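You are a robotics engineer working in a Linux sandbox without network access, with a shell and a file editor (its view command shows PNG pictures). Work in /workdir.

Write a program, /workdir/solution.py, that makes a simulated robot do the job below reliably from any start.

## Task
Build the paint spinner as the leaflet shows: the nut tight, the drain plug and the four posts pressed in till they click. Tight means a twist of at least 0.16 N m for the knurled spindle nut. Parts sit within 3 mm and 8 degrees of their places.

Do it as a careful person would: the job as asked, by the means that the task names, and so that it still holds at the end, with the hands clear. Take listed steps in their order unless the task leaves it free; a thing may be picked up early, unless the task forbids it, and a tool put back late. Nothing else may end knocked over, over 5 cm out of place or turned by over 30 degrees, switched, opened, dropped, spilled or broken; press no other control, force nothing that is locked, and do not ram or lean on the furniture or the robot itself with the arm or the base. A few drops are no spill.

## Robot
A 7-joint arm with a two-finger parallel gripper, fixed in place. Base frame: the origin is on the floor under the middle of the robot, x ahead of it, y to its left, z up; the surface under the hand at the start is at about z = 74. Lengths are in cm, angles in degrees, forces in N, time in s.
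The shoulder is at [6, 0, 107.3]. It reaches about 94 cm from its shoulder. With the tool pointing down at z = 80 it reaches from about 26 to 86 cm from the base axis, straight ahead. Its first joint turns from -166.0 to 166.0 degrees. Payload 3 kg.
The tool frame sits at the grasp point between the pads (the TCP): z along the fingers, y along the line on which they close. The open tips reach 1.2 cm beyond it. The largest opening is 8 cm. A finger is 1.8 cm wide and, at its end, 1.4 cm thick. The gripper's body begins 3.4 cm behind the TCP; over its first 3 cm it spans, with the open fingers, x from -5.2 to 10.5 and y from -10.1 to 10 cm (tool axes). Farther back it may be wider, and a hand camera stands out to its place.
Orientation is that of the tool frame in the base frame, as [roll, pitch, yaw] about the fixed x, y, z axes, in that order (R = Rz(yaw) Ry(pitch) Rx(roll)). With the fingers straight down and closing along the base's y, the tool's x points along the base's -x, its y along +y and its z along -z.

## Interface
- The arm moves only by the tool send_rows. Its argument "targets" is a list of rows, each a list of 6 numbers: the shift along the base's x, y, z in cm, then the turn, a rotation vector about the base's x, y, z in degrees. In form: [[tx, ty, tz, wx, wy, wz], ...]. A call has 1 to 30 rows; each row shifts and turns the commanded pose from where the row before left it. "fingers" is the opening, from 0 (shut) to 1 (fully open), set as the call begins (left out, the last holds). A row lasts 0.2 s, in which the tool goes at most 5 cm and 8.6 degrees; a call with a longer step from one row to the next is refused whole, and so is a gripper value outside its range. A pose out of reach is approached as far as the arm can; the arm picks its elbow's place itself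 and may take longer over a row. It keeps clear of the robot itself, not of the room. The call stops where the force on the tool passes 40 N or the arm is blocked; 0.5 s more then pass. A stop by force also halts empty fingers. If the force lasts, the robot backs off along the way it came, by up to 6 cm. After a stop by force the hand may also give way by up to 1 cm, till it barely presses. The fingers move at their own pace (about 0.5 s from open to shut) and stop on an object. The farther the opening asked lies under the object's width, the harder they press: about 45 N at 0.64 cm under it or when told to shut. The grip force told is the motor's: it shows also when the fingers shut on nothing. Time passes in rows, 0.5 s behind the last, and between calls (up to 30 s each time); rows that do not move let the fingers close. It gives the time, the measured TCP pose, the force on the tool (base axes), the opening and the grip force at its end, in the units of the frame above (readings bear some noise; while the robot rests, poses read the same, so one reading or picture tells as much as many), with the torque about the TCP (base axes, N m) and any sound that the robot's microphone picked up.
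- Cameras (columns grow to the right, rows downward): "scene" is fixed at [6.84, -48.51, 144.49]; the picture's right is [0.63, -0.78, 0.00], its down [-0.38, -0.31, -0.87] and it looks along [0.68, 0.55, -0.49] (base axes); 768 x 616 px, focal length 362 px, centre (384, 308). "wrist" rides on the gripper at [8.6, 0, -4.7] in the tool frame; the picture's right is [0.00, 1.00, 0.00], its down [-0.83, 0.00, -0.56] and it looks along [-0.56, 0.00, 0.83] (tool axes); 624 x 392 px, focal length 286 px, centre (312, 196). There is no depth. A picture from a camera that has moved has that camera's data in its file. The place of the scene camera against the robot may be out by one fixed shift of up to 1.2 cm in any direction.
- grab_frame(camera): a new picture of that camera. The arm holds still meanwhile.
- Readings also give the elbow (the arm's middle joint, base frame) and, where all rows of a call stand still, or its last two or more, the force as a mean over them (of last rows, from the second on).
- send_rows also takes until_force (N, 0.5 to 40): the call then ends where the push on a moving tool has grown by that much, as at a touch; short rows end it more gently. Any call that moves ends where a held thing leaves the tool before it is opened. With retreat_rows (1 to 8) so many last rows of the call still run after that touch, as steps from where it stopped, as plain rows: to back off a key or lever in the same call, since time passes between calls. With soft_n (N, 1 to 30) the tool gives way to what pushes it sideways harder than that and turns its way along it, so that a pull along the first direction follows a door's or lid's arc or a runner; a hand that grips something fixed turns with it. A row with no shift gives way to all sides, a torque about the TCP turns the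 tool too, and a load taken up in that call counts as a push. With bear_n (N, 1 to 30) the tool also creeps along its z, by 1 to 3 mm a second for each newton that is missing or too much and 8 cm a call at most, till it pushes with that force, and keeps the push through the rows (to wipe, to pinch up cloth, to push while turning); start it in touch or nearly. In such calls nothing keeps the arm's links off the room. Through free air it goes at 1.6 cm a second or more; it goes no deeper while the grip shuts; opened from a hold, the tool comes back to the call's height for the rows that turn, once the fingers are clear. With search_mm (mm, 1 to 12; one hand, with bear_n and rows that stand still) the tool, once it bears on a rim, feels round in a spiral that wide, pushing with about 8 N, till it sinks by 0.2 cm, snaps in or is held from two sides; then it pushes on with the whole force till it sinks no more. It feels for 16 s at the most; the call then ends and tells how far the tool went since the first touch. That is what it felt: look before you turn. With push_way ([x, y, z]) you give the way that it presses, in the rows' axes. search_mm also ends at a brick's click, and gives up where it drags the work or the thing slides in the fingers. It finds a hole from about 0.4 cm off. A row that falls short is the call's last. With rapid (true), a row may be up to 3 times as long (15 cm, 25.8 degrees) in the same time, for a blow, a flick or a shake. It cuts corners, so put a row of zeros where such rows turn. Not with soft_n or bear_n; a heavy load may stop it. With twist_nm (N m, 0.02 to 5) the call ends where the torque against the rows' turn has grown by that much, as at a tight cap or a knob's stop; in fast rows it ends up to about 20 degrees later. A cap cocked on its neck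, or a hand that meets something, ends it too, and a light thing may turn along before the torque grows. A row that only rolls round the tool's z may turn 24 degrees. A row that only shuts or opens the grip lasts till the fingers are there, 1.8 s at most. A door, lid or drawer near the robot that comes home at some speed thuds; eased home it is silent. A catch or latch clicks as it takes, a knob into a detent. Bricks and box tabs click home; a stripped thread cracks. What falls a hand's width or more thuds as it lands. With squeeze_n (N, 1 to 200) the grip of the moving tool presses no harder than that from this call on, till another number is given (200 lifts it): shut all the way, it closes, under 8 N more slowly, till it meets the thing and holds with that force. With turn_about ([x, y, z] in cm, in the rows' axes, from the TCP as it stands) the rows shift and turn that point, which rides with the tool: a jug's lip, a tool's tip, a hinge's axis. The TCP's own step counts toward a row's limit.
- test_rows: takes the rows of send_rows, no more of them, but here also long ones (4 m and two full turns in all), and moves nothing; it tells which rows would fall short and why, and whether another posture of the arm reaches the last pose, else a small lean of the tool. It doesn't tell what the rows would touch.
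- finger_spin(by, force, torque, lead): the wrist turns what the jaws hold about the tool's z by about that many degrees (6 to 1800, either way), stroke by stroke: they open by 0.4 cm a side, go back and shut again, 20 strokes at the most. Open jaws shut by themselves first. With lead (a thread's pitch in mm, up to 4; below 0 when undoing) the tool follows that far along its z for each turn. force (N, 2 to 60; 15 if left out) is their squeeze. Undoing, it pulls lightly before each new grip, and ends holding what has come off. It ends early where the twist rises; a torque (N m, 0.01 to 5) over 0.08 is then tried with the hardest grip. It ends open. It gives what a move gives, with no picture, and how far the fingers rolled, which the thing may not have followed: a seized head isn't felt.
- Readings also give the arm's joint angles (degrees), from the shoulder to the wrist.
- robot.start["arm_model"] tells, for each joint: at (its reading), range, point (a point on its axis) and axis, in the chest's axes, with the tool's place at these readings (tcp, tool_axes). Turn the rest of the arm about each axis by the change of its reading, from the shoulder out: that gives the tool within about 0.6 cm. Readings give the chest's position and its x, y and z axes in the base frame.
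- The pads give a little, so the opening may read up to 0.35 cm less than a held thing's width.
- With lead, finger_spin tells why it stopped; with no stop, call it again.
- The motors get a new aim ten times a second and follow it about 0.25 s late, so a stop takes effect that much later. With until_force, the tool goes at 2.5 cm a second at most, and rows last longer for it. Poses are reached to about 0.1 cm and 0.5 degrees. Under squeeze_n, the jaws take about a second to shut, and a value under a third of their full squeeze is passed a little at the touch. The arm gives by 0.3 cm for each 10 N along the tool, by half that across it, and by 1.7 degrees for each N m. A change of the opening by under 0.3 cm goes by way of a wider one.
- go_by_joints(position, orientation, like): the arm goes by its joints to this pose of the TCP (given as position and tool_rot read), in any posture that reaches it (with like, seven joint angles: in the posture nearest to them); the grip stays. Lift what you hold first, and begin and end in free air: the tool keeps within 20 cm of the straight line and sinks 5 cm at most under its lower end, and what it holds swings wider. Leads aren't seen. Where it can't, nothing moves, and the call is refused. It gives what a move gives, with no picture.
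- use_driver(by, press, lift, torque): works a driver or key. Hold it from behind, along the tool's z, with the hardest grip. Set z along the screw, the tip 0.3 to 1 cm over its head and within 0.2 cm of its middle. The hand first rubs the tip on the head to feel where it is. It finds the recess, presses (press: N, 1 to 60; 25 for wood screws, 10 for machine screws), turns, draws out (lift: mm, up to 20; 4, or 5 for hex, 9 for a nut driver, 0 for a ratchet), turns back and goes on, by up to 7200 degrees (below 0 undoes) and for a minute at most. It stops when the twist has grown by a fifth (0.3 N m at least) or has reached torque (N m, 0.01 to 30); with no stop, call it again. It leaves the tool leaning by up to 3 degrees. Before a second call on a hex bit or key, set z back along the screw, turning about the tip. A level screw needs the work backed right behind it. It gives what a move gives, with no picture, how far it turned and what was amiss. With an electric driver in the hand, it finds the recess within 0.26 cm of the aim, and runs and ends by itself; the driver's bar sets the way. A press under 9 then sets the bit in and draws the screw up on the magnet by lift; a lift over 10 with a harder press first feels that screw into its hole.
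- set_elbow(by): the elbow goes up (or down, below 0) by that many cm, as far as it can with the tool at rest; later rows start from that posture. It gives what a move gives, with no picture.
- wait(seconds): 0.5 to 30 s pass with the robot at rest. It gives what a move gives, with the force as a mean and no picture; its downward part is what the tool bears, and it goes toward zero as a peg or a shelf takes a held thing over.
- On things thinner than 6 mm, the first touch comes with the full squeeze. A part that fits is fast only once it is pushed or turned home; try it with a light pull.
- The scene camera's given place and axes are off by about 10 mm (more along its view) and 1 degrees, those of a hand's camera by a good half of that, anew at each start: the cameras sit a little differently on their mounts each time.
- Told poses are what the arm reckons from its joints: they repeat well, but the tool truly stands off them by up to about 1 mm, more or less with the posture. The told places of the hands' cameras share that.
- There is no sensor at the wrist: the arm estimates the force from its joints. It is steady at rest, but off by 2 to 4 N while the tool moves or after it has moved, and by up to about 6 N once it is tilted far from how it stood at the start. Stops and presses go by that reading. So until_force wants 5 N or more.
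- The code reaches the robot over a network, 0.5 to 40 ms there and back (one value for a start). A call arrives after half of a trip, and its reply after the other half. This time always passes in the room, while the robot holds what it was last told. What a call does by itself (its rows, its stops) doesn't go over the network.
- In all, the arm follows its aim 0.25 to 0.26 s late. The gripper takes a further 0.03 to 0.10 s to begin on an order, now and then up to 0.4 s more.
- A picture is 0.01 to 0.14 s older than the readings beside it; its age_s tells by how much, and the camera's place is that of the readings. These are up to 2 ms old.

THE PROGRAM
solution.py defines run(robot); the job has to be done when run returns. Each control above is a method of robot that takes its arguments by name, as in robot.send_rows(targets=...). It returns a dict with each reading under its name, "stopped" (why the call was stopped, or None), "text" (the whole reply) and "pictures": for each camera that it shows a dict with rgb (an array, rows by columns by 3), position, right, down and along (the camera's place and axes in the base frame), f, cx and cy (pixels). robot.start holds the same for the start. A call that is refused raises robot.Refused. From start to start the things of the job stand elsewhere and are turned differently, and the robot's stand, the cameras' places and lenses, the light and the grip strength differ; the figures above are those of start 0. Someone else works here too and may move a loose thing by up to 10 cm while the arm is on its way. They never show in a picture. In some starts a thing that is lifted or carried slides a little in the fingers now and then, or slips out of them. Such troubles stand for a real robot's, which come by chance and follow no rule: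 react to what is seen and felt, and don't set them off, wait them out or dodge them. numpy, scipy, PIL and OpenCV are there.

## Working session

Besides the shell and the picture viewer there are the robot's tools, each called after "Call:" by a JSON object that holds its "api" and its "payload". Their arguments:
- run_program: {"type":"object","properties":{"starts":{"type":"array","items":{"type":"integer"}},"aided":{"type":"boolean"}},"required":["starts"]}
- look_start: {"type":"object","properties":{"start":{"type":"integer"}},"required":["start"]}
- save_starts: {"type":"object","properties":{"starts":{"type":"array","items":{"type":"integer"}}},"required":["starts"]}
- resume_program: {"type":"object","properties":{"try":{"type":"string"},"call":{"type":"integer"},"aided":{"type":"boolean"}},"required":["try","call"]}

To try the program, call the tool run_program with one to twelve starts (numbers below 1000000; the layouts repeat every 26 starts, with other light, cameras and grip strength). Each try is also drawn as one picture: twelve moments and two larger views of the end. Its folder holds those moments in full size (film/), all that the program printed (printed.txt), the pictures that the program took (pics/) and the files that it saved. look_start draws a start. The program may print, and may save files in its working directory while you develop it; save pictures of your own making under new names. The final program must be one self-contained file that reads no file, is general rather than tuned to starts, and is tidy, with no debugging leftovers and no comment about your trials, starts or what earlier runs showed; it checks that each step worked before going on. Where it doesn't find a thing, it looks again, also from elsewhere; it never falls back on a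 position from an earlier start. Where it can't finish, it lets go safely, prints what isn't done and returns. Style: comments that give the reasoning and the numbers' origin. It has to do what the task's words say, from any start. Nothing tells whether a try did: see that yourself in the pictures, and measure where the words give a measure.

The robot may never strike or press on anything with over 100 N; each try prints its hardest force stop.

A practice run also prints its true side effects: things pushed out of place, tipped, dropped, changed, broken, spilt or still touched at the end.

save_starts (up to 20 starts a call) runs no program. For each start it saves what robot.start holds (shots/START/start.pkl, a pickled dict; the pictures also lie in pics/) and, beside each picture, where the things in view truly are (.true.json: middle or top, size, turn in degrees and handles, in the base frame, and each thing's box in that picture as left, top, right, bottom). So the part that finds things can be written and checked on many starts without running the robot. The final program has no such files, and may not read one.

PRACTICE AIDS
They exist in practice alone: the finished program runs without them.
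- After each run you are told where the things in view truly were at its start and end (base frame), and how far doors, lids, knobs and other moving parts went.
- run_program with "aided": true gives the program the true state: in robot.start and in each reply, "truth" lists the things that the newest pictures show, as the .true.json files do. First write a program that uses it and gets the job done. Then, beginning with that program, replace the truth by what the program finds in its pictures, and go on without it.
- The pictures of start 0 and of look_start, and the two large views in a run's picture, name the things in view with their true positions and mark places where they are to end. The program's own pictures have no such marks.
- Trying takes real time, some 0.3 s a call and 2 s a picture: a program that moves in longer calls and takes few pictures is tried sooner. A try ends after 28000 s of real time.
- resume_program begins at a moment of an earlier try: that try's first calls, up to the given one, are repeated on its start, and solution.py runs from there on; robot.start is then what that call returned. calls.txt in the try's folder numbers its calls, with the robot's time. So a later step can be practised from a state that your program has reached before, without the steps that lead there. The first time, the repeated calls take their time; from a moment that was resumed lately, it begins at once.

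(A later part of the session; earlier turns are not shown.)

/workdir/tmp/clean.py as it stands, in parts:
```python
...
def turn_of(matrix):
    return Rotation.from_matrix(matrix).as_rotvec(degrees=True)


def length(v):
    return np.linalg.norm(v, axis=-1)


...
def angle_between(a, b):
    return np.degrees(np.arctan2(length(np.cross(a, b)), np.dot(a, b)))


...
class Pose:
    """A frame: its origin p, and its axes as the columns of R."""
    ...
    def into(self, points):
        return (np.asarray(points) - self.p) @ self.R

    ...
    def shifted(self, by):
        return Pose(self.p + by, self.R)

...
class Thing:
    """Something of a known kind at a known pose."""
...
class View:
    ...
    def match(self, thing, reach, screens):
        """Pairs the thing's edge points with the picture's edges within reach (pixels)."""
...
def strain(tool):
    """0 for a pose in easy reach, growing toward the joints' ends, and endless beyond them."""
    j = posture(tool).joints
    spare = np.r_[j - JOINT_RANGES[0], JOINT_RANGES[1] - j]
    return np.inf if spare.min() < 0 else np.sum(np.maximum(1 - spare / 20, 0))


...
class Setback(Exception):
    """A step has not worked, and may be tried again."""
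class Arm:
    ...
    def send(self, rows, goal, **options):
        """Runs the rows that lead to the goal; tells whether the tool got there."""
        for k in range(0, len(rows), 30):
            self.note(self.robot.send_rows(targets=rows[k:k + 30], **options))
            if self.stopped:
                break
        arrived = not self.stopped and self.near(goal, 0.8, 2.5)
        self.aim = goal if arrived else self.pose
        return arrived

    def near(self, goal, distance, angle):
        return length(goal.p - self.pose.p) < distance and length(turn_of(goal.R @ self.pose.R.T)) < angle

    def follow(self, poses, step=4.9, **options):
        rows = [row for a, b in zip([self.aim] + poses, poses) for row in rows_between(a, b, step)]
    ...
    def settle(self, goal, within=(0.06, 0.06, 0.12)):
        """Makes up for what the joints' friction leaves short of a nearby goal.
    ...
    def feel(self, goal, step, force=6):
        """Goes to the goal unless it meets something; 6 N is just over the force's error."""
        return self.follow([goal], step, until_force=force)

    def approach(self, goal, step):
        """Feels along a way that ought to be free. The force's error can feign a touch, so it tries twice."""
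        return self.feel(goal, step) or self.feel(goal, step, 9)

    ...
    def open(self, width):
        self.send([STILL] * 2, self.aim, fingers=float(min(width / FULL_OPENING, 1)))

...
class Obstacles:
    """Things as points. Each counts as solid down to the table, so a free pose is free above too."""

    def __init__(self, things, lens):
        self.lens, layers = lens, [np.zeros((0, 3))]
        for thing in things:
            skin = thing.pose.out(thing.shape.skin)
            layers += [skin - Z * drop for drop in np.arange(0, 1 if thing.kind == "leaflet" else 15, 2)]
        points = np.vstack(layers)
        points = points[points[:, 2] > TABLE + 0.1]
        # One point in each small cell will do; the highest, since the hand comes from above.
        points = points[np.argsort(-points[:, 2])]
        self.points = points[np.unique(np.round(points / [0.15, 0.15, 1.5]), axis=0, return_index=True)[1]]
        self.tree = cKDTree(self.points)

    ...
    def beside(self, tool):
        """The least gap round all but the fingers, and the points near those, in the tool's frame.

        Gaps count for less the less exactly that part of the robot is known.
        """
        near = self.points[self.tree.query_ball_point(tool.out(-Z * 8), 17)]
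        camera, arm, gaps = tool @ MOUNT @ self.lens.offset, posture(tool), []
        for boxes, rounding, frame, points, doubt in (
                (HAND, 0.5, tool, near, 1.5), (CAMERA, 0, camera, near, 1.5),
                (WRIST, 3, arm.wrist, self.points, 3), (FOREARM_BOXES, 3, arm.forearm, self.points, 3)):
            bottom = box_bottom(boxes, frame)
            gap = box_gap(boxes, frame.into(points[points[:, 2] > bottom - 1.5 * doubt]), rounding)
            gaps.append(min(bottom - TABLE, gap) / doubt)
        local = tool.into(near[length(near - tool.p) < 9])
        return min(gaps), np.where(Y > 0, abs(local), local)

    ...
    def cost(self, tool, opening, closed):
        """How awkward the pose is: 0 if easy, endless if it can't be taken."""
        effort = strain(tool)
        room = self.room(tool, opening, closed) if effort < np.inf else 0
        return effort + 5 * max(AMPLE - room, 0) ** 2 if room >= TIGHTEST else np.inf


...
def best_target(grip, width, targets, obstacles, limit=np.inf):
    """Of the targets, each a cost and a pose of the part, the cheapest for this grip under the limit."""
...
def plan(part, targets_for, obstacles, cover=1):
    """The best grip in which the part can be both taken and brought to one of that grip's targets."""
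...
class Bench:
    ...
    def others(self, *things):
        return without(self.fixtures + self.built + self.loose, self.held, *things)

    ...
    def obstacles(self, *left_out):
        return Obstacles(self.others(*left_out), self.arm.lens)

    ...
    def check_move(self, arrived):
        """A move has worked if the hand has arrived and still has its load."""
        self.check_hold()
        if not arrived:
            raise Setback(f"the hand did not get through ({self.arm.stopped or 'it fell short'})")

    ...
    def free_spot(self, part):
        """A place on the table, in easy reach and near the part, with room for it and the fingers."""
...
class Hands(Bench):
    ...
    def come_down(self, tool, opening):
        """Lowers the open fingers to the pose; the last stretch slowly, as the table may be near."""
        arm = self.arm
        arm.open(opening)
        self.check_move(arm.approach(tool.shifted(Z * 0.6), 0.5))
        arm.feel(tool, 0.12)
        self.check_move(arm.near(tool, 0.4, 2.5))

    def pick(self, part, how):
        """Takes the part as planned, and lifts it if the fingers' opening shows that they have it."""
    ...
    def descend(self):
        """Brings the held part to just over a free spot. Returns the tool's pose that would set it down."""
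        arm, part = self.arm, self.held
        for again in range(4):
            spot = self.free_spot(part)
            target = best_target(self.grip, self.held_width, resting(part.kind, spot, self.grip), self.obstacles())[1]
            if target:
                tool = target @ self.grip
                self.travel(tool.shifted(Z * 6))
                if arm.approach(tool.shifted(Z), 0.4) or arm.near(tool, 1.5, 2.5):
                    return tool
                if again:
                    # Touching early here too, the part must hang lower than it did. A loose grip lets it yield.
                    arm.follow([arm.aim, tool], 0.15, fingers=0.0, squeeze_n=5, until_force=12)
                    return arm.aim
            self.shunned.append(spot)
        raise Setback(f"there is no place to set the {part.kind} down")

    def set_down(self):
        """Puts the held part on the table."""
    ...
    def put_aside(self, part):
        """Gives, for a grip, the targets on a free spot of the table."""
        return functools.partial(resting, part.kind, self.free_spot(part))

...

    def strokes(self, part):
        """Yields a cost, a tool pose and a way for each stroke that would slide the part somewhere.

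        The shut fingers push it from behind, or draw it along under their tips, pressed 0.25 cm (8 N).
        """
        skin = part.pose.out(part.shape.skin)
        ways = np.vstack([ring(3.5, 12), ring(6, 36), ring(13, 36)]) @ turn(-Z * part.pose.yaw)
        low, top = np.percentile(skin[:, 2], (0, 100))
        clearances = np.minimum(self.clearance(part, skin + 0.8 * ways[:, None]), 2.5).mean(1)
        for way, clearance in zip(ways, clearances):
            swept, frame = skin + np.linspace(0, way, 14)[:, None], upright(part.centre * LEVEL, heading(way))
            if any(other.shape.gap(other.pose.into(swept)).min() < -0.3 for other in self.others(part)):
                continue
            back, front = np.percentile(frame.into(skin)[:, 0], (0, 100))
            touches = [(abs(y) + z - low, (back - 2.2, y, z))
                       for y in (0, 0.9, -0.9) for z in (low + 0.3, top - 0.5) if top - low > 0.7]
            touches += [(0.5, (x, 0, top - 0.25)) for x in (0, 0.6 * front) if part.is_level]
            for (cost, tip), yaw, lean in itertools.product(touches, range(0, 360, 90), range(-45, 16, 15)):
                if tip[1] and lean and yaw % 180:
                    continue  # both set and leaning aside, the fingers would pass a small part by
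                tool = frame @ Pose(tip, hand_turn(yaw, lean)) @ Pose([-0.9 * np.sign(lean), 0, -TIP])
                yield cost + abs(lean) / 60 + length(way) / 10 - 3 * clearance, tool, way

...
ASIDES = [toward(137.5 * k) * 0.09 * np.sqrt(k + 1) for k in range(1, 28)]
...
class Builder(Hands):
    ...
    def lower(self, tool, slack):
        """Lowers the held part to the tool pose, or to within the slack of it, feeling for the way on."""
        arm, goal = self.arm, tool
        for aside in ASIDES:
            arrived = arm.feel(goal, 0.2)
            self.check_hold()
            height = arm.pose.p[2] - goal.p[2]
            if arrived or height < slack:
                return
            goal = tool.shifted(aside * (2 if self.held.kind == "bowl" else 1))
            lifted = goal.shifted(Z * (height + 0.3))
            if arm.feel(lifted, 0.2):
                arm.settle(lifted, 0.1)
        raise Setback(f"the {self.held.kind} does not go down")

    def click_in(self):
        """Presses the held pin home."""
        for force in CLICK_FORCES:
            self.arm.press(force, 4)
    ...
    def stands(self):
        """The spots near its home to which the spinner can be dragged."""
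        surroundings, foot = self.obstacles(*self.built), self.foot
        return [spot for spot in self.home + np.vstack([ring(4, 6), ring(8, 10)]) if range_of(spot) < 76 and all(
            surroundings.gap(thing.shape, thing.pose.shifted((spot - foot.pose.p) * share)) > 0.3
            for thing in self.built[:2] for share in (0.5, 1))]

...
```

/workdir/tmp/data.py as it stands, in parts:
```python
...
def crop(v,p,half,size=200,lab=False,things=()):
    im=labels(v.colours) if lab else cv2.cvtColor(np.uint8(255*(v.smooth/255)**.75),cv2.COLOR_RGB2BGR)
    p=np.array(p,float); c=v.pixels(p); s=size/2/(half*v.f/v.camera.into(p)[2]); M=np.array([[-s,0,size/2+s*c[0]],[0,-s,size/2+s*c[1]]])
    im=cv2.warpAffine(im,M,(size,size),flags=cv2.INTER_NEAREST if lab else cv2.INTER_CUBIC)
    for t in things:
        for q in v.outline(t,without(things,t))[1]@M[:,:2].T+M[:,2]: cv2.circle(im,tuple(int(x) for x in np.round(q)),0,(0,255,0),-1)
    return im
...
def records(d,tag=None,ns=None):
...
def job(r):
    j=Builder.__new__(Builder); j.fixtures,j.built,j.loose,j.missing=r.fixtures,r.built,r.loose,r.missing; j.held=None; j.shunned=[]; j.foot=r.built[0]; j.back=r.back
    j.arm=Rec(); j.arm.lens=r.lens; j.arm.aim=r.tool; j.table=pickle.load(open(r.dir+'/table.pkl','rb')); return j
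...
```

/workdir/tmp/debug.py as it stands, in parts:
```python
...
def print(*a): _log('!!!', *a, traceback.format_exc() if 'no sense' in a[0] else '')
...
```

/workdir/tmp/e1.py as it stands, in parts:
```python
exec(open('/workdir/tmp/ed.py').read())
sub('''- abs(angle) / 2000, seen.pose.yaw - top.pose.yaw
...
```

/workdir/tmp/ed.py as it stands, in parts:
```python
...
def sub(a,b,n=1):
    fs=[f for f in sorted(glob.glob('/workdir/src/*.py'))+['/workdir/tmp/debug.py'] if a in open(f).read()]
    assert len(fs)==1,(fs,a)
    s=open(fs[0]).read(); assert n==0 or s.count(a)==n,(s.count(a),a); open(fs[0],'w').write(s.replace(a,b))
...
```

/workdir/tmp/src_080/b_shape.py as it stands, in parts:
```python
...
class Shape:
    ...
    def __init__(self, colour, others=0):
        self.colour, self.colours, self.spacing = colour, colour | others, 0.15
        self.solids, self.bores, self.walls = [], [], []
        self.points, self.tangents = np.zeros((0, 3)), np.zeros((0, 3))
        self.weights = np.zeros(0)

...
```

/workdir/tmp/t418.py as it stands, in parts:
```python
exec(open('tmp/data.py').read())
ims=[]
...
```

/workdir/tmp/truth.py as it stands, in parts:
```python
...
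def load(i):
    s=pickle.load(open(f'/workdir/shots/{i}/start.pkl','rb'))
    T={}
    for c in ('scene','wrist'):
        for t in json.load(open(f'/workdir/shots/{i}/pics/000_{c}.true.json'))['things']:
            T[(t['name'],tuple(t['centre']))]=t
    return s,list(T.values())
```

View /workdir/runs/081_start431/film.png

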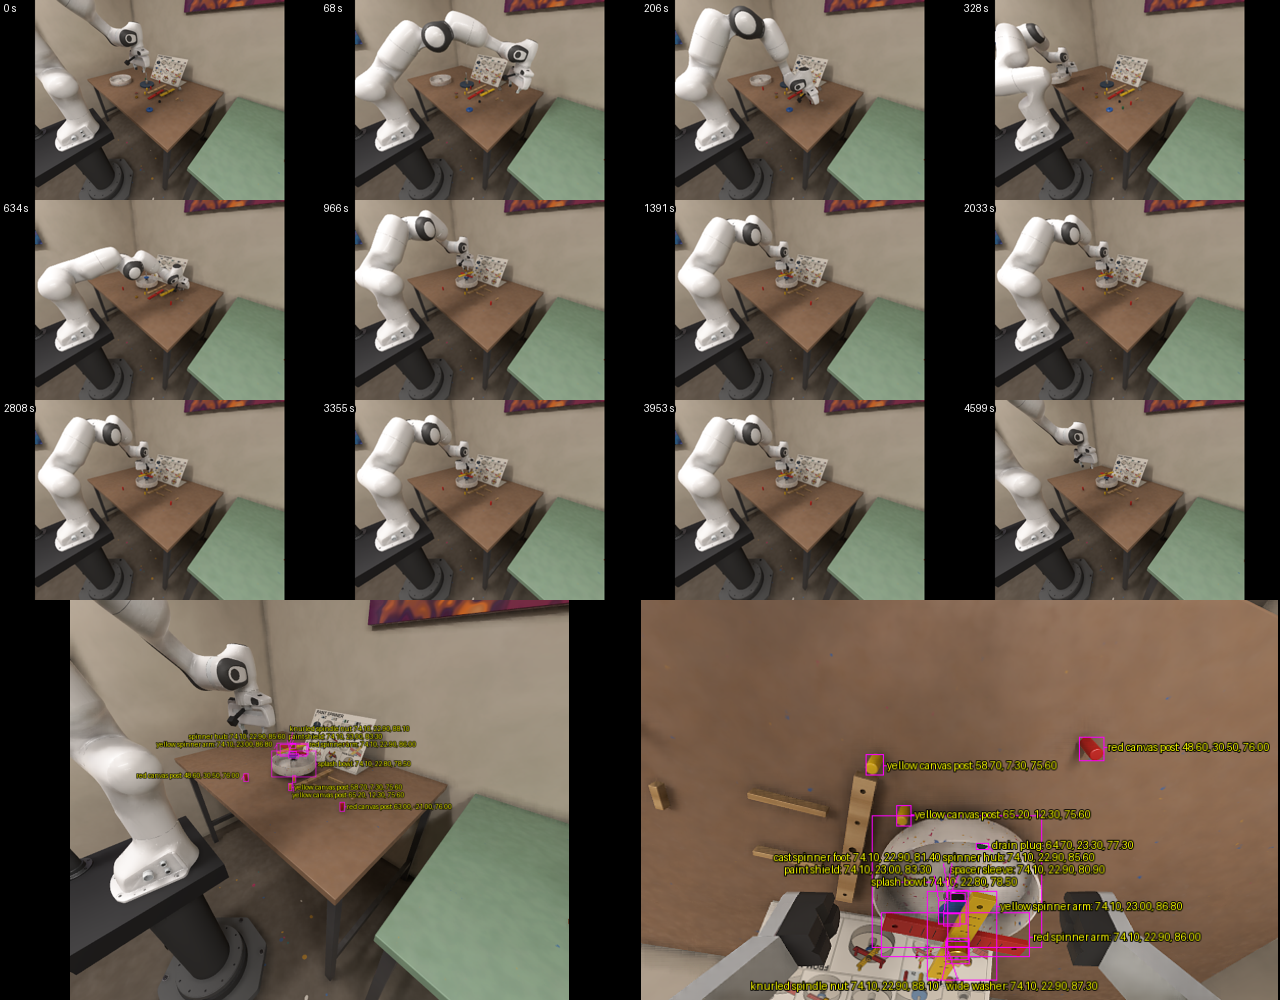

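```bash
cd /workdir && cat > tmp/t90.py <<'E'
exec(open('tmp/data.py').read())
rows=[]
R=list(records('081_start431',None,range(550,650)))
print([(r.n,r.tags[:3]) for r in R])
ims=[]
for r in R:
    if r.n in (556,557): p=(50.2,9.3,74.7)
    elif 569<=r.n<=570 or 630<=r.n<=632: p=r.tool.p-Z*0.7
    elif 607<=r.n<=620: p=(74.8,18.3,87.1)
    elif 644<=r.n<=649: p=(74.06,23,88.5)
    else: continue
    im=crop(r.view,p,2.6,300); cv2.putText(im,str(r.n),(4,16),0,.6,(255,255,255),1); ims.append(im)
while len(ims)%5: ims.append(ims[0]*0)
cv2.imwrite('tmp/v90.png',np.vstack([np.hstack(ims[k:k+5]) for k in range(0,len(ims),5)]))
E
python tmp/t90.py; ls shots | head -3; python -c "
import json,glob
f=sorted(glob.glob('/workdir/shots/*/pics/*scene.true.json'))[0]
for t in (lambda j: j if isinstance(j,list) else j.get('things',j))(json.load(open(f))):
    if 'nut' in t['name'] or 'washer' in t['name']: print(t)
"; cat tmp/res.py; cat src/h_bench.py
```

```text
[(550, ['views_of', 'sits', 'mount']), (553, ['views_of', 'sits', 'mount']), (556, ['confirm', 'pick', 'fetch']), (569, ['see_in_hand', 'put_in', 'mount']), (591, ['views_of', 'measure_spinner', 'advance']), (593, ['views_of', 'measure_spinner', 'advance']), (595, ['views_of', 'measure_spinner', 'advance']), (598, ['views_of', 'sits', 'mount']), (601, ['views_of', 'sits', 'mount']), (604, ['views_of', 'searches', 'seek']), (606, ['views_of', 'searches', 'seek']), (608, ['views_of', 'searches', 'seek']), (611, ['views_of', 'is_there', 'seek']), (613, ['views_of', 'is_there', 'seek']), (615, ['views_of', 'is_there', 'seek']), (619, ['confirm', 'pick', 'fetch']), (631, ['see_in_hand', 'put_in', 'mount']), (645, ['views_of', 'sits', 'mount']), (648, ['views_of', 'sits', 'mount'])]
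0
1
10
{'name': 'wide washer', 'centre': [83.7, -2.4, 74.1], 'size': [2.8, 2.8, 0.2], 'yaw': -55.0, 'tilt': 0, 'foot_top_z': [74.0, 74.2], 'box': [423, 356, 433, 363]}
{'name': 'knurled spindle nut', 'centre': [65.5, -1.1, 74.7], 'size': [2.8, 2.8, 1.4], 'yaw': -122.0, 'tilt': 0, 'foot_top_z': [74.0, 75.4], 'box': [383, 384, 394, 394]}
# python tmp/res.py <run> <n> '<code using self>' : solution.py that restores the state of picture n, then runs the code
import sys,pickle,base64,zlib,os,numpy as np
d='/workdir/runs/'+sys.argv[1]; r=[r for r in pickle.load(open(d+'/rec.pkl','rb')) if r['n']<=int(sys.argv[2])][-1]
r['table']=pickle.load(open(d+'/table.pkl','rb')); r.pop('truth')
os.system('sh /workdir/tmp/mk.sh')
open('/workdir/solution.py','a').write('''
import base64,zlib
def _build(self):
    r=pickle.loads(zlib.decompress(base64.b64decode(%r)))
    self.arm.lens.set(r['lens']); self.arm.lens.table_tint=r['tint']; self.table=r['table']; self.back=r['back']
    for k in ('fixtures','built','loose','missing'): setattr(self,k,[Thing(a,Pose(p,R)) for a,p,R in r[k]])
    self.foot=self.built[0]
    def P(kind): return next(p for p in self.missing+self.loose if p.kind==kind)
    self.arm.pins_home=len(self.pins()); self.home=self.foot.pose.p; self.bowl_is_turned=len(self.built)>2; self.nut_is_tight=len(self.built)>10
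    def go(n,again=1):
        for k in range(n):
            if length(self.foot.pose.p - self.home) > 1: self.insist(lambda _: self.move_foot(self.home))
            if not self.undone() or not self.insist(lambda a: self.advance(a+(again and not k))): return
    def drop(kind,r,az,h=17,lean=0):
        part=P(kind); self.pick(part,plan(part,self.put_aside(part),self.obstacles(part)))
        p=self.home+toward(self.back+az)*r+Z*h
        self.travel(Pose(p,turn(Y*lean)@self.arm.aim.R)); self.arm.open(8); self.held=None; self.lose(part); _log('!!! DROPPED',kind,p)
    exec(%r,dict(globals(),self=self,P=P,go=go,drop=drop))
Builder.build=_build
'''%(base64.b64encode(zlib.compress(pickle.dumps(r))),sys.argv[3]))
# ---------------------------------------------------------------- the table and what is on it

# Large and bright things are looked for first, since each one found explains pixels away.
PARTS = ("bowl", "red arm", "yellow arm", "shield", "hub", "plug", "sleeve", "nut",
         "red post", "red post", "yellow post", "yellow post", "bearing", "washer")
AREA = lattice(np.arange(-15, 115, 0.4), np.arange(-105, 105, 0.4), [TABLE])[:, :, 0]
# The sides from which a thing is looked at, as (yaw from its bearing, lean).
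TWO_SIDES = ((-45, -10), (45, -10))
THREE_SIDES = ((-60, -10), (0, -10), (60, -10))
ALL_SIDES = ((-90, 10), (-45, -20), (0, 0), (45, 15), (90, -20), (140, -20))
LENS_SPREAD = 0.8  # about how far the camera may be off on its mount, in cm and in degrees
# The heights of the faces that a fallen part may come to lie on.
LEDGES = {"foot": 1.88, "bowl": BOWL_FLOOR, **{kind: SHAPES[kind].height for kind in ("rack", "red arm", "yellow arm")}}
HEADROOM = 5.5  # over the table, on every way: no loose part is as tall, wherever it has been put


class Bench:
    """What is known to be on the table, and the hand's ways above it."""

    def __init__(self, robot):
        self.arm = Arm(robot)
        self.fixtures, self.built, self.loose = [], [], []
        self.shunned = []  # spots that look free, but have proved awkward
        self.missing, self.vain_searches, self.doubted = [Thing(kind) for kind in PARTS], 0, np.zeros(3)
        self.foot = self.table = self.back = self.held = self.grip = self.held_width = None

    def others(self, *things):
        return without(self.fixtures + self.built + self.loose, self.held, *things)

    def fitted(self, kind):
        return [thing for thing in self.built if thing.kind == kind]

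    def obstacles(self, *left_out):
        return Obstacles(self.others(*left_out), self.arm.lens)

    def lose(self, part):
        """Counts the part as missing. It keeps its pose, where the search for it will begin."""
        if part in self.loose:
            self.loose.remove(part)
            self.missing.append(part)

    def ground(self, points):
        """The points, each set down on the first ledge below it, or else on the table."""
        lowered = np.where(Z > 0, TABLE, points)
        for thing in self.others():
            if thing.kind in LEDGES and thing.pose.tilt < 3:
                level = np.where(Z > 0, thing.pose.p[2] + LEDGES[thing.kind], points)
                over = (thing.shape.gap(thing.pose.into(level - Z * 0.1)) < 0) & (level[..., 2] < points[..., 2])
                lowered = np.where(over[..., None], np.maximum(level, lowered), lowered)
        return lowered

    def place(self, part, pose):
        """Notes where the part is. Within the 0.35 cm to which pictures tell heights, it lies on the table."""
        part.pose = pose
        if part.lowest < TABLE + 0.35:
            part.pose = pose.shifted(Z * (TABLE - part.lowest))
        if part in self.missing:
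            self.missing.remove(part)
            self.loose.append(part)

    # ------------------------------------------------------------ moving

    def check_hold(self):
        """Keeps track of the held part, and notices if it has slipped out or swung round."""
        arm, part = self.arm, self.held
        if not part:
            return
        part.pose, empty = arm.pose @ self.grip.inverse(), min(self.held_width, part.shape.height) / 4
        if arm.opening > max(empty, self.held_width - 0.6):
            return
        arm.send([STILL] * 4, arm.aim)  # the fingers may still be closing
        if arm.opening < empty:
            self.held = None
            self.lose(part)
            raise Setback(f"the {part.kind} slipped out of the fingers")
        self.hold_by_faces(part)
        raise Setback(f"the {part.kind} has swung round in the fingers")

    def hold_by_faces(self, part):
        """Notes that a part has reared up between the pads, which were to hold it by its sides."""
        tool, axis = self.arm.pose, part.pose.axis
        across = tool.R[:, 1] * np.copysign(1, tool.R[:, 1] @ axis)
        part.put(part.centre + across * (across @ (tool.p - part.centre)), swing(axis, across) @ part.pose.R)
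        self.held, self.grip, self.held_width = part, part.pose.inverse() @ tool, self.arm.opening

    def check_move(self, arrived):
        """A move has worked if the hand has arrived and still has its load."""
        self.check_hold()
        if not arrived:
            raise Setback(f"the hand did not get through ({self.arm.stopped or 'it fell short'})")

    def is_free(self, tool, obstacles):
        if self.held:
            load = Thing(self.held.kind, tool @ self.grip.inverse())
            # A load may slide by 1 cm in the fingers, and a long one may tip as well.
            if load.lowest < TABLE + HEADROOM or obstacles.gap(load.shape, load.pose) < 1 + 0.3 * load.shape.ball:
                return False
        return tool.p[2] - TIP > TABLE + HEADROOM and obstacles.room(tool, FULL_OPENING, 0) > 1

    def raised(self, way):
        """The poses of a way, each raised till it is free; none if it is barred. A load stays low."""
        obstacles, heights = self.obstacles(), []
        for pose in way:
            levels = np.arange(max(TABLE + HEADROOM, 0 if self.held else pose.p[2]), TABLE + 60)
            heights.append(next((z for z in levels if self.is_free(pose.at_height(z), obstacles)), None))
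            if not heights[-1]:
                return []
        return [pose.at_height(z) for pose, z in zip(way, ndimage.maximum_filter1d(heights, 3))]

    def free_way(self, goal, step):
        """The poses from above the hand to above the goal.

        A load goes round by a corner rather than over something tall, so that it wouldn't fall far.
        """
        start, end = to_polar(self.arm.aim, self.arm.joints), to_polar(goal, posture(goal).joints)
        ways = [sweep(start, end, step)]
        for corner in (np.r_[start[0], end[1:]], np.r_[end[0], start[1:]]) if self.held else ():
            ways.append(sweep(start, corner, step) + sweep(corner, end, step))
        ways = list(filter(None, (self.raised([self.arm.aim, *way]) for way in ways)))
        if not ways:
            raise Setback("there is no free way for the hand")
        return min(ways, key=lambda way: sum((pose.p[2] - TABLE) ** 2 for pose in way))

    def travel(self, goal):
        """Goes to a pose in free air. Empty fingers open on the way, out of the camera's sight."""
        arm, step = self.arm, 1.8 if self.held else 3.5
        start, *way = self.free_way(goal, step)
        if start.p[2] > arm.aim.p[2]:
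            self.check_move(arm.follow([start], step / 1.5))
        for k in range(0, len(way), 10):
            self.check_move(arm.follow(way[k:k + 10], 1.3 * step, **({} if self.held else {"fingers": 1.0})))
            arm.square_up(12)
        if length(goal.p - arm.aim.p) > 0.01:
            self.check_move(arm.follow([goal], step / 1.5))
        arm.settle(goal, 0.17)

    # ------------------------------------------------------------ looking

    def look(self):
        """Takes a picture, and notices any loose part that ought to show in it but doesn't."""
        view = self.arm.look()
        for part in without(self.loose, self.held):
            share, visible = colour_support(part, [view], self.fixtures + self.built + self.loose)
            if visible > 0.7 and share < 0.2 and length(part.centre - view.camera.p) < 40:
                self.lose(part)
        return view

    def views_of(self, point, distance, sides):
        """Pictures of the point from the given sides, or from as near to each as the hand can go."""
        obstacles, views = self.obstacles(), []
        for yaw, lean in sides if to_polar(self.arm.aim, self.arm.joints)[5] < 0 else sides[::-1]:
            options = (viewpoint(point, bearing_of(point) + yaw * share, lean + extra, distance + farther)
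                       for share in (1, 0.6, 0.3) for farther in (0, 4, 8) for extra in (0, 10, -10, 20, 30))
            pose = next((pose for pose in options if strain(pose) < 1.5 and self.is_free(pose, obstacles)), None)
            if pose:
                self.travel(pose)
                views.append(self.look())
        if not views:
            raise Setback("the camera can't be brought to the place")
        return views

    def views_along(self, bearings, distance, height, lean):
        """Pictures with the camera on an arc round the robot, taken from the nearer end on."""
        views = []
        for bearing in sorted(bearings, reverse=bool(bearing_of(self.arm.aim.p) > np.mean(bearings))):
            R = hand_turn(bearing, lean)
            self.travel(Pose(around(bearing, distance, TABLE + height) - R @ MOUNT.p, R))
            views.append(self.look())
        return views

    def views_of_table(self, again):
        """Two arcs of overlapping pictures over the table; a little elsewhere each time again."""
        bearings = heading((AREA[self.table & (abs(range_of(AREA) - 75) < 1)] - SHOULDER).T)
        low, high = np.percentile(bearings, (5, 95))
        stops = np.linspace(low, high, int((high - low) / 20) + 2 + again)
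        return (self.views_along(stops, 64 - 3 * again, 26, -12)
                + self.views_along((stops[1:] + stops[:-1]) / 2, 45 - 3 * again, 26, -12))

    def measure_foot(self, foot, lens_spread=0):
        """Looks at the foot from all sides, and fits it first by its colour, then by its edges."""
        views, level = self.views_of(foot.pose.p + Z * 9, 22, ALL_SIDES), (3, 3, 0, 0, 0, 0)
        fit([foot], views, level, (100, 30, 10), lens_spread=lens_spread, pair=View.match_patch)
        fit([foot], views, level, (6, 4, 2, 2), self.others(), lens_spread)
        return views

    def find_foot(self, again):
        """Finds the foot from afar. Measuring it tells how the camera sits on its mount, too."""
        lens = self.arm.lens
        lens.set(np.zeros(6))
        wide = self.views_along(np.linspace(-60, 90, 6 + again), 27 + 3 * again, 33, 0)
        lens.balance(wide)
        coarse = AREA[::3, ::3]
        for spot in Scan(wide, []).spots("foot", coarse, range_of(coarse) < 95)[:1 + again]:
            foot = Thing("foot", Pose(spot))
            close = self.measure_foot(foot, LENS_SPREAD)
            for view in wide + close:
                view.mask_fingers()
            if support(foot, close, []) > FOUND:
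                return foot, wide + close
            lens.set(np.zeros(6))
        raise Setback("the foot is not to be seen")

    def survey(self, again):
        """Maps the table: the foot, the leaflet, the wooden stand and the parts."""
        self.built = []
        self.foot, views = self.find_foot(again)
        self.built, self.table = [self.foot], Scan(views, []).table(AREA)
        views += self.views_of_table(again)
        fit([self.foot], views, STANDING, (5, 3, 2), lens_spread=LENS_SPREAD)
        scan = Scan(views, [self.foot])
        self.table = scan.table(AREA)
        leaflet = scan.leaflet(AREA, self.table)
        _, along, before = np.moveaxis(leaflet.pose.into(AREA), -1, 0)
        self.table &= ((before > 0.5) | (abs(along) > 22)) & (range_of(AREA) < 105)
        rack = Scan(views, [self.foot, leaflet]).find("rack", AREA, self.table)[1]
        if not rack:
            raise Setback("the wooden stand is not to be seen")
        self.back = leaflet.pose.yaw + wrap(rack.pose.yaw - leaflet.pose.yaw, 180)
        self.fixtures = [leaflet, rack] + [Thing(kind, upright(rack.pose.p, self.back) @ at) for kind, at in STAND]
        self.search(views, self.table)
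        # Many things at many depths tell the lens's place better than the foot alone.
        standing = [self.foot, rack] + [part for part in self.loose if part.pose.tilt < 0.01]
        fit(standing, views, STANDING, (3, 2), self.others(), lens_spread=LENS_SPREAD)
        for part in without(self.loose, *standing):
            fit([part], views, ANYHOW, (3, 2), self.others())

    def search(self, views, allowed):
        """Looks for the missing parts storey by storey: on the table, in the bowl, on the spinner's arms."""
        storeys = [self.ground(AREA + Z * ceiling) for ceiling in (2, 6, 20)]
        fresh = np.diff([storey[..., 2] for storey in storeys], axis=0, prepend=0) > 0
        for part in list(self.missing):
            scan = Scan(views, self.others())
            finds = [scan.find(part.kind, storey, new) for storey, new in zip(storeys, fresh & allowed) if new.any()]
            if part.shape.colour == GREY and self.fitted("bowl"):
                finds += [scan.trace(part.kind, storeys[k][fresh[k]]) for k in (1, 2) if fresh[k].any()]
            if part.pose.p.any():  # it may only have turned where it was
                finds.append(scan.identify(part.kind, np.r_[part.centre[:2], part.lowest]))
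            found = max([(FOUND, None), *finds], key=first)[1]
            if found:
                self.place(part, found.pose)

    def searches(self, part):
        """Yields views and the area to search in them: round the part's last place, then the whole table."""
        if part.pose.p.any():
            last = np.r_[part.centre[:2], TABLE]
            yield self.views_of(last, 30, THREE_SIDES), self.table & (length(AREA - last) < 22)
        for bowl in self.fitted("bowl"):  # which hides much, both inside and underneath
            yield self.views_of(bowl.centre, 26, ALL_SIDES), length(AREA - bowl.centre) < 22
        for again in (1, 2):
            yield self.views_of_table(again), self.table

    def seek(self, part):
        """Looks for a missing part till a close look bears a find out."""
        for views, allowed in self.searches(part):
            self.search(views, allowed)
            if part in self.loose and self.is_there(part):
                self.vain_searches = 0
                return
        self.vain_searches += 1
        raise Setback(f"the {part.kind} is not to be seen")

    def is_there(self, part):
        """Measures a loose part from close by. Tells whether it is still about where it was."""
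        views = self.views_of(part.centre, 16 + part.shape.ball, THREE_SIDES)
        scan = Scan(views, self.others(part))
        self.lose(part)
        score, seen = max(scan.judge(copy.copy(part), part.pose.tilt > 0.01),
                          scan.identify(part.kind, self.ground(part.centre + Z * 0.3)), key=first)
        if score > FOUND:
            self.place(part, seen.pose)
        return score > FOUND

    def inspect(self, part):
        if part in self.missing or not self.is_there(part):
            self.seek(part)

    def find_again(self, part):
        self.lose(part)
        self.seek(part)

    def clearance(self, part, points):
        """How far the points are from all else but the part, seen from above."""
        taken = np.vstack([self.obstacles(part).points, *self.shunned])
        return cKDTree(taken[:, :2]).query(points[..., :2])[0]

    def free_spot(self, part):
        """A place on the table, in easy reach and near the part, with room for it and the fingers."""
        inland = ndimage.distance_transform_edt(self.table)[::3, ::3] * length(AREA[1, 0] - AREA[0, 0])
        spots, inland = AREA[::3, ::3][inland > 0], inland[inland > 0]
        # It keeps 5 cm from the table's edge, and 6 from the rim of the bowl on the foot.
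        room = np.min([self.clearance(part, spots), inland - 5, length(spots - self.foot.pose.p) - 18], 0)
        remote = np.maximum(abs(range_of(spots) - 60) - 8, 0)
        merit = np.minimum(room - part.shape.ball, 6) - 0.2 * remote - 0.02 * length(spots - part.centre)
        return spots[merit.argmax()]
```

View /workdir/tmp/v90.png

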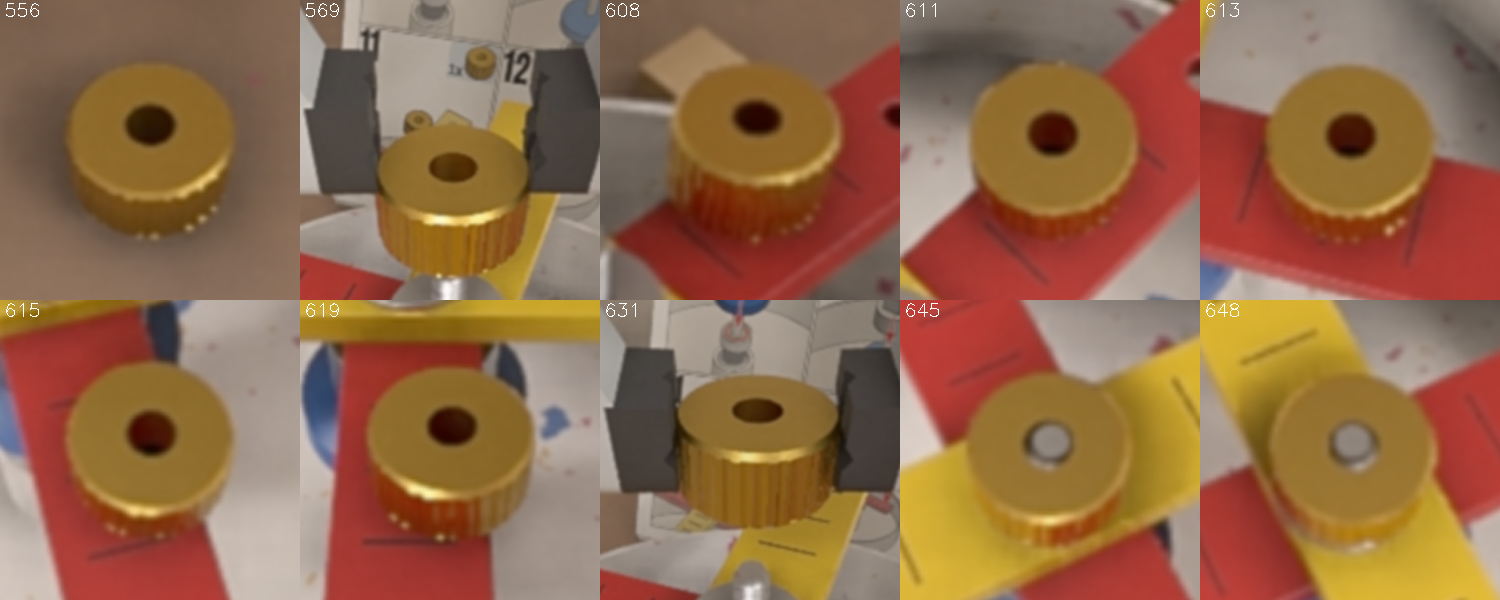

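```bash
cd /workdir
cp -r src tmp/src_081; grep -h "sits support .* nut" runs/0[5-8]*/out.txt | awk '{print $4, $(NF-2)}' | sort -k2 | tr '\n' ';' | cut -c1-2500; echo; cat > tmp/t91.py <<'E'
import glob,re
for f in sorted(glob.glob('runs/0[6-8]*/io.txt')):
    L=open(f).read().split('\n'); 
    for k,l in enumerate(L):
        m=re.match(r"(\d+) send_r \{'targets': \(\[([^\]]*)\], \d+\), 'until_force': 6\} -> \S+ \[([^\]]*)\].* w (\S+) ",l)
        if m and 'stopped' in l:
            v=[float(x) for x in m[2].split(',')]
            if abs(v[2]-.3)<.01: print(f[5:17],m[1],v[:3],m[3],m[4])
E
python tmp/t91.py; sed -n 1,131p src/a_head.py | grep -n "class Pose" -A48; grep -n "flip" src/b_shape.py; cat tmp/debug.py | head -70
```

```text
0.79 -0.01];0.80 -0.01];0.87 -0.01];0.87 -0.01];0.87 -0.01];0.79 -0.02];0.81 -0.02];0.83 -0.02];0.89 -0.02];0.80 -0.03];0.84 -0.03];0.86 -0.03];0.88 -0.03];0.85 -0.04];0.86 -0.04];0.87 -0.04];0.76 -0.05];0.82 -0.06];0.80 -0.09];0.83 -0.11];0.83 0.01];0.84 0.01];0.86 0.01];0.86 0.01];0.88 0.01];0.74 0.02];0.76 0.02];0.80 0.02];0.82 0.02];0.86 0.02];0.86 0.02];0.86 0.02];0.86 0.02];0.87 0.02];0.87 0.02];0.87 0.02];0.88 0.02];0.72 0.03];0.84 0.03];0.86 0.03];0.86 0.03];0.88 0.03];0.90 0.03];0.72 0.04];0.77 0.04];0.80 0.04];0.82 0.04];0.84 0.04];0.84 0.04];0.86 0.04];0.86 0.04];0.88 0.04];0.84 0.05];0.86 0.05];0.89 0.05];0.74 0.06];0.83 0.06];0.84 0.06];0.89 0.06];0.80 0.07];0.83 0.07];0.85 0.07];0.85 0.07];0.79 0.08];0.84 0.08];0.87 0.08];0.79 0.17];0.80 88.32];0.80 88.83];0.85 88.87];0.85 88.91];0.86 88.92];0.09 88.93];0.81 88.93];0.86 88.93];0.83 88.96];0.85 88.98];0.89 88.98];0.84 88.99];0.86 88.99];0.87 88.99];0.83 89.01];0.89 89.01];0.78 89.02];0.79 89.02];0.83 89.02];0.83 89.02];0.85 89.03];0.81 89.04];0.76 89.05];0.82 89.05];0.88 89.05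];0.87 89.06];0.83 89.07];0.85 89.07];0.87 89.07];0.89 89.07];0.81 89.08];0.86 89.18];0.81 ];0.81 ];0.82 ];0.83 ];0.85 ];0.85 ];0.86 ];0.88 ];

062_start198 224 [-0.11, 0.17, 0.3] 61.41, -35.87, 88.91 2.05
064_start205 344 [-0.19, 0.1, 0.3] 68.82, 17.96, 88.88 2.01
076_start406 462 [-0.19, 0.15, 0.3] 61.12, -36.19, 90.33 0.21
077_start412 350 [-0.17, 0.04, 0.3] 69.27, 8.06, 89.8 2.74
077_start412 357 [-0.27, -0.27, 0.3] 69.29, 8.26, 89.04 2.74
077_start412 359 [0.11, -0.37, 0.3] 69.28, 8.24, 89.08 2.74
077_start412 361 [-0.24, 0.15, 0.3] 69.35, 8.13, 88.66 2.74
077_start412 363 [-0.26, -0.3, 0.3] 69.34, 8.03, 88.71 2.74
077_start412 367 [-0.44, -0.01, 0.3] 69.33, 8.15, 88.74 2.74
077_start412 373 [-0.39, -0.45, 0.3] 69.33, 8.3, 88.68 2.74
077_start412 377 [-0.49, 0.28, 0.3] 69.35, 8.12, 88.75 2.74
077_start412 384 [-0.68, -0.2, 0.3] 69.34, 8.17, 88.77 2.74
077_start412 391 [-0.38, -0.71, 0.3] 69.34, 8.43, 88.66 2.74
077_start412 396 [-0.77, 0.14, 0.3] 69.35, 8.22, 88.84 2.74
077_start412 398 [-0.01, -0.57, 0.3] 69.33, 8.07, 88.76 2.74
077_start412 403 [-0.62, -0.5, 0.3] 69.32, 8.29, 88.75 2.74
077_start412 407 [-0.59, 0.59, 0.3] 69.24, 8.39, 89.01 2.74
077_start420 301 [0.17, 0.23, 0.3] 68.94, 18.0, 88.9 1.99
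077_start420 337 [0.12, 0.26, 0.3] 68.99, 18.05, 88.95 2.85
077_start423 125 [-0.76, -0.26, 0.3] 63.23, 38.39, 83.4 0.28
081_start431 572 [-0.12, -0.0, 0.3] 74.07, 23.07, 90.7 2.64
081_start431 574 [0.03, -0.22, 0.3] 74.04, 23.06, 90.66 2.64
78:class Pose:
79-    """A frame: its origin p, and its axes as the columns of R."""
80-
81-    def __init__(self, p=(0, 0, 0), R=np.eye(3)):
82-        self.p, self.R = np.array(p, float), np.array(R, float)
83-
84-    def __matmul__(self, other):
85-        return Pose(self.out(other.p), self.R @ other.R)
86-
87-    def out(self, points):
88-        return np.asarray(points) @ self.R.T + self.p
89-
90-    def into(self, points):
91-        return (np.asarray(points) - self.p) @ self.R
92-
93-    def inverse(self):
94-        return Pose(-self.p @ self.R, self.R.T)
95-
96-    def shifted(self, by):
97-        return Pose(self.p + by, self.R)
98-
99-    def at_height(self, z):
100-        return Pose([*self.p[:2], z], self.R)
101-
102-    @property
103-    def axis(self):
104-        return self.R[:, 2]
105-
106-    @property
107-    def tilt(self):
108-        return angle_between(self.axis, Z)
109-
110-    @property
111-    def yaw(self):
112-        return heading(self.R[:, 0])
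113-
114-
115-def ring(radius, count):
116-    angles = np.linspace(0, 2 * np.pi, count, endpoint=False)
117-    return np.c_[np.cos(angles), np.sin(angles), np.zeros(count)] * radius
118-
119-
120-def lattice(*axes):
121-    return np.stack(np.meshgrid(*axes, indexing="ij"), -1)
122-
123-
124-def without(things, *left_out):
125-    return [thing for thing in things if thing not in left_out]
126-
98:    def flip(self):


# ======== development layer: logs only
import sys, pickle, time, traceback, builtins
np.set_printoptions(precision=2, suppress=True, linewidth=220)
_out = open('out.txt', 'w'); _calls = open('io.txt', 'w'); _rec = []; _S = dict(n=0, depth=0, truth={}, job=None, t0=time.process_time(), clock=0)
_KIND={'splash bowl':'bowl','spacer sleeve':'sleeve','ball bearing':'bearing','paint shield':'shield','spinner hub':'hub','wide washer':'washer','red spinner arm':'red arm','yellow spinner arm':'yellow arm','drain plug':'plug','red canvas post':'red post','yellow canvas post':'yellow post','knurled spindle nut':'nut','cast spinner foot':'foot','leaflet':'leaflet'}
def _log(*a): builtins.print('%4d'%_S['n']+'  '*_S['depth'], *a, file=_out, flush=True)
def print(*a): _log('!!!', *a, traceback.format_exc() if 'no sense' in a[0] else '')
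def _vs(t):
    c=[q for q in _S['truth'].get(t.kind,[])]
    if not c: return f'{t.kind} {t.centre} tilt {t.pose.tilt:.0f}'
    q=min(c,key=lambda q:length(t.centre-q['centre']))
    y=f" yaw {wrap(t.pose.yaw-q['yaw'],90):.0f}" if 'arm' in t.kind or t.kind=='hub' else ''
    return f"{t.kind} true {q['centre']} err {t.centre-q['centre']} tilt {t.pose.tilt:.0f}/{q['tilt']}{y}"
class _Spy:
    def __init__(s, r): s.r=r; s.start=r.start; s.Refused=r.Refused
    def __getattr__(s, name):
        def call(**k):
            try: o=getattr(s.r,name)(**k)
            except s.Refused as e:
                _log('REFUSED',name,str(e)[:150]); raise
            _S['n']+=1; _S['clock']=o.get('clock',_S['clock'])
            if name=='grab_frame':
                T={}
                for t in o.get('truth',[]): T.setdefault(_KIND.get(t['name']),[]).append(t)
                _S['truth'].update(T); _S['last']=T
                return o
            a={x:(np.round(np.sum(v,0),2).tolist(),len(v)) if x=='targets' else v for x,v in k.items() if x not in('like','position','orientation')}
            builtins.print(_S['n'],name[:6],a,'->',o['clock'],o['position'],o['tool_rot'],'F',o['force'],'T',o['torque'],'w',o['grip_width'],o['finger_force'],'j',np.round(o['joint angles']).astype(int).tolist(),o['stopped'] or '',o.get('heard',''),file=_calls,flush=True)
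            if o['stopped'] or o.get('heard') or name=='finger_spin': _log('~',name,o['position'],'F',o['force'],'w',o['grip_width'],o.get('heard',''),o.get('fingers rolled',''),(o['stopped'] or '')[:150])
            return o
        return call
def _wrap(cls,name,after=None):
    f=getattr(cls,name)
    def g(self,*a,**k):
        _log(name,*[x.kind if isinstance(x,Thing) else f'cost {x.cost:.1f} lean {angle_between(x.tool.axis,-Z):.0f}/{angle_between(x.grip.axis,-Z):.0f} play {x.opening-x.width:.1f} at {x.tool.p}' if isinstance(x,Plan) else x for x in a if isinstance(x,(Thing,Plan,str,int))]) if not after or name in('survey',) else 0
        _S['depth']+=1
        try: r=f(self,*a,**k)
        finally: _S['depth']-=1
        if after: after(self,r,*a)
        return r
    setattr(cls,name,g)
_look=Arm.look
def _look2(self):
    v=_look(self); j=_S['job']; f=sys._getframe(); tags=[]
    while f:
        if f.f_code.co_name not in('g','_look2','look','insist','build','run'): tags.append(f.f_code.co_name)
        f=f.f_back
    P=lambda p:None if p is None else (p.p,p.R)
    L=lambda ts:[(t.kind,*P(t.pose)) for t in ts]
    _rec.append(dict(n=_S['n'],tags=tags[:5],lens=self.lens.values,tint=self.lens.table_tint,opening=self.opening,tool=P(self.pose),truth=_S.get('last'),
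        fixtures=L(j.fixtures),built=L(j.built),loose=L(without(j.loose,j.held)),missing=L(j.missing),held=j.held and j.held.kind,grip=P(j.grip),back=j.back))
    return v
Arm.look=_look2
_support=support
def support(thing,views,screens):
    s=_support(thing,views,screens); name=sys._getframe(1).f_code.co_name
    if name not in('judge','fit_from','<lambda>','<genexpr>','<listcomp>'): _log(name,'support %.2f'%s,_vs(thing))
    return s
for _n in ('pick','set_down','shift','nudge','rake','lay_flat'): _wrap(Hands,_n)
for _n in ('mount','turn_bowl','tighten','make_room','retrieve','loosen','bring_out'): _wrap(Builder,_n)
_wrap(Bench,'seek'); _wrap(Builder,'twist',lambda s,r:_log('twist %.2f'%r))
_wrap(Bench,'is_there',lambda s,r,p:_log('inspected' if r else '!!! NOT THERE',_vs(p)))
_wrap(Bench,'lose',lambda s,r,p:sys._getframe(2).f_code.co_name in('sits','is_there') or _log('LOSE',sys._getframe(2).f_code.co_name,_vs(p)))
def _peek(cls,name):
    f=getattr(cls,name)
    def g(self,*a):
        if _S['truth']:
            self.arm.look()
```

```bash
cd /workdir && cat > tmp/e92.py <<'E'
exec(open('tmp/ed.py').read())
sub('''        return Pose([*self.p[:2], z], self.R)

''','''        return Pose([*self.p[:2], z], self.R)

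    def is_near(self, other, distance, angle):
        return length(other.p - self.p) < distance and length(turn_of(other.R @ self.R.T)) < angle

''')
sub('''    def near(self, goal, distance, angle):
        return length(goal.p - self.pose.p) < distance and length(turn_of(goal.R @ self.pose.R.T)) < angle

''','')
sub('self.near(goal, 0.8, 2.5)','self.pose.is_near(goal, 0.8, 2.5)')
sub('arm.near(tool, 1.5, 2.5)','arm.pose.is_near(tool, 1.5, 2.5)')
sub('''        self.check_move(arm.approach(tool.shifted(Z * 0.6), 0.5))
        arm.feel(tool, 0.12)
        self.check_move(arm.near(tool, 0.4, 2.5))
''','''        if arm.approach(tool.shifted(Z * 0.6), 0.5):
            arm.feel(tool, 0.12)
        arrived = arm.pose.is_near(tool, 0.4, 2.5)
        if not arrived:
            self.snags.append(tool)
        self.check_move(arrived)
''')
sub('''    def __init__(self, things, lens):
        self.lens, layers = lens, [np.zeros((0, 3))]''','''    def __init__(self, things, lens, snags=()):
        self.lens, self.snags, layers = lens, snags, [np.zeros((0, 3))]''')
sub('''        local = tool.into(near[length(near - tool.p) < 9])
''','''        # The points are filled in downward, or a leaning fingertip's edge would fit between two layers.
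        near = near[length(near - tool.p) < 9]
        local = tool.into(np.vstack([near - Z * drop for drop in (0, 0.5, 1)]))
''')
sub('''        """How awkward the pose is: 0 if easy, endless if it can't be taken."""
        effort = strain(tool)
''','''        """How awkward the pose is: 0 if easy, endless if it can't be taken or has twice proved barred."""
        snags = sum(tool.is_near(snag, 1.5, 20) for snag in self.snags)
        effort = strain(tool) + 2 * snags if snags < 2 else np.inf
''')
sub('''        self.shunned = []  # spots that look free, but have proved awkward
''','''        self.shunned, self.snags = [], []  # spots and tool poses that look free, but have proved awkward
''')
sub('''Obstacles(self.others(*left_out), self.arm.lens)''','''Obstacles(self.others(*left_out), self.arm.lens, self.snags)''')
sub('''        arm, goal = self.arm, tool
        for aside in ASIDES:''','''        arm, goal, checks = self.arm, tool, 0
        for aside in ASIDES:''')
sub('''                arm.settle(lifted, 0.1)
''','''                arm.settle(lifted, 0.1)
            else:
                checks += 1
            if checks > 1 and self.held.kind == "nut":
                return  # held from two sides, it is on the thread already, and only hangs lower in the fingers
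''')
sub('''    def strokes(self, part):
''','''    def turn_over(self, part):
        """Lays a ring on its other face. Let go at under 60 degrees from that, the nut tips the rest."""
        flip, targets_for = part.shape.flip, self.put_aside(part)

        def turned_targets(grip):
            return [(cost, pose @ flip) for cost, pose in targets_for(flip @ grip) if pose.tilt < 55]

        how = plan(part, turned_targets, self.obstacles(part))
        if not how.tool:
            raise Setback(f"no grip turns the {part.kind} over")
        self.pick(part, how)
        self.grip = flip @ self.grip
        self.set_down()

    def strokes(self, part):
''')
E
python tmp/e92.py; sed -i 's/j.shunned=\[\];/j.shunned=[]; j.snags=[];/' tmp/data.py; grep -n "\.near(" src/*.py tmp/debug.py; sed -n 96,101p src/b_shape.py; cat > tmp/t93.py <<'E'
exec(open('tmp/data.py').read())
def show(h): return h.tool and f'cost {h.cost:.1f} lean {angle_between(h.tool.axis,-Z):.0f} axis {h.tool.axis} play {h.opening-h.width:.1f} at {h.tool.p}'
r=list(records('081_start428',None,range(425,437)))[-1]; j=job(r); j.home=j.foot.pose.p; print(r.n)
w=next(p for p in j.loose if p.kind=='washer'); t=time.time()
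h=plan(w,j.put_aside(w),j.obstacles(w)); print(show(h),time.time()-t)
tf=j.put_aside(w)
for s in j.stands():
    moved=[Thing(t.kind,t.pose.shifted(s-j.home)) for t in j.built]; print(s-j.home,show(plan(w,tf,Obstacles(j.fixtures+moved,r.lens))))
r=list(records('081_start431',None,[648]))[-1]; j=job(r)
n=next(p for p in j.loose if p.kind=='nut')
for pose in (Pose(j.foot.pose.p+Z*13.4),Pose(j.free_spot(n))):
  n.pose=pose; flip,tf=n.shape.flip,j.put_aside(n)
  for lim in (45,55,65):
    T=lambda grip:[(c,p@flip) for c,p in tf(flip@grip) if p.tilt<lim]
    t=time.time(); h=plan(n,T,j.obstacles(n)); print(lim,show(h),time.time()-t)
    if h.tool: b=best_target(h.grip,h.width,T(h.grip),j.obstacles(n)); print(b[0],b[1].tilt,angle_between((b[1]@h.grip).axis,-Z))
E
python tmp/t93.py
```

```text
    def flip(self):
        """Turns it upside down where it is."""
        return Pose(Z * self.height, turn(X * 180))

436
None 2.405965566635132
[2.   3.46 0.  ] cost 1.7 lean 15 axis [ 0.09  0.24 -0.97] play 1.8 at [79.87  0.6  75.58]
[-2.   -3.46  0.  ] None
45 None 3.0530805587768555
55 None 4.433411121368408
65 None 5.304290056228638
45 None 3.0222015380859375
55 None 3.3713531494140625
65 None 3.745135545730591
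```

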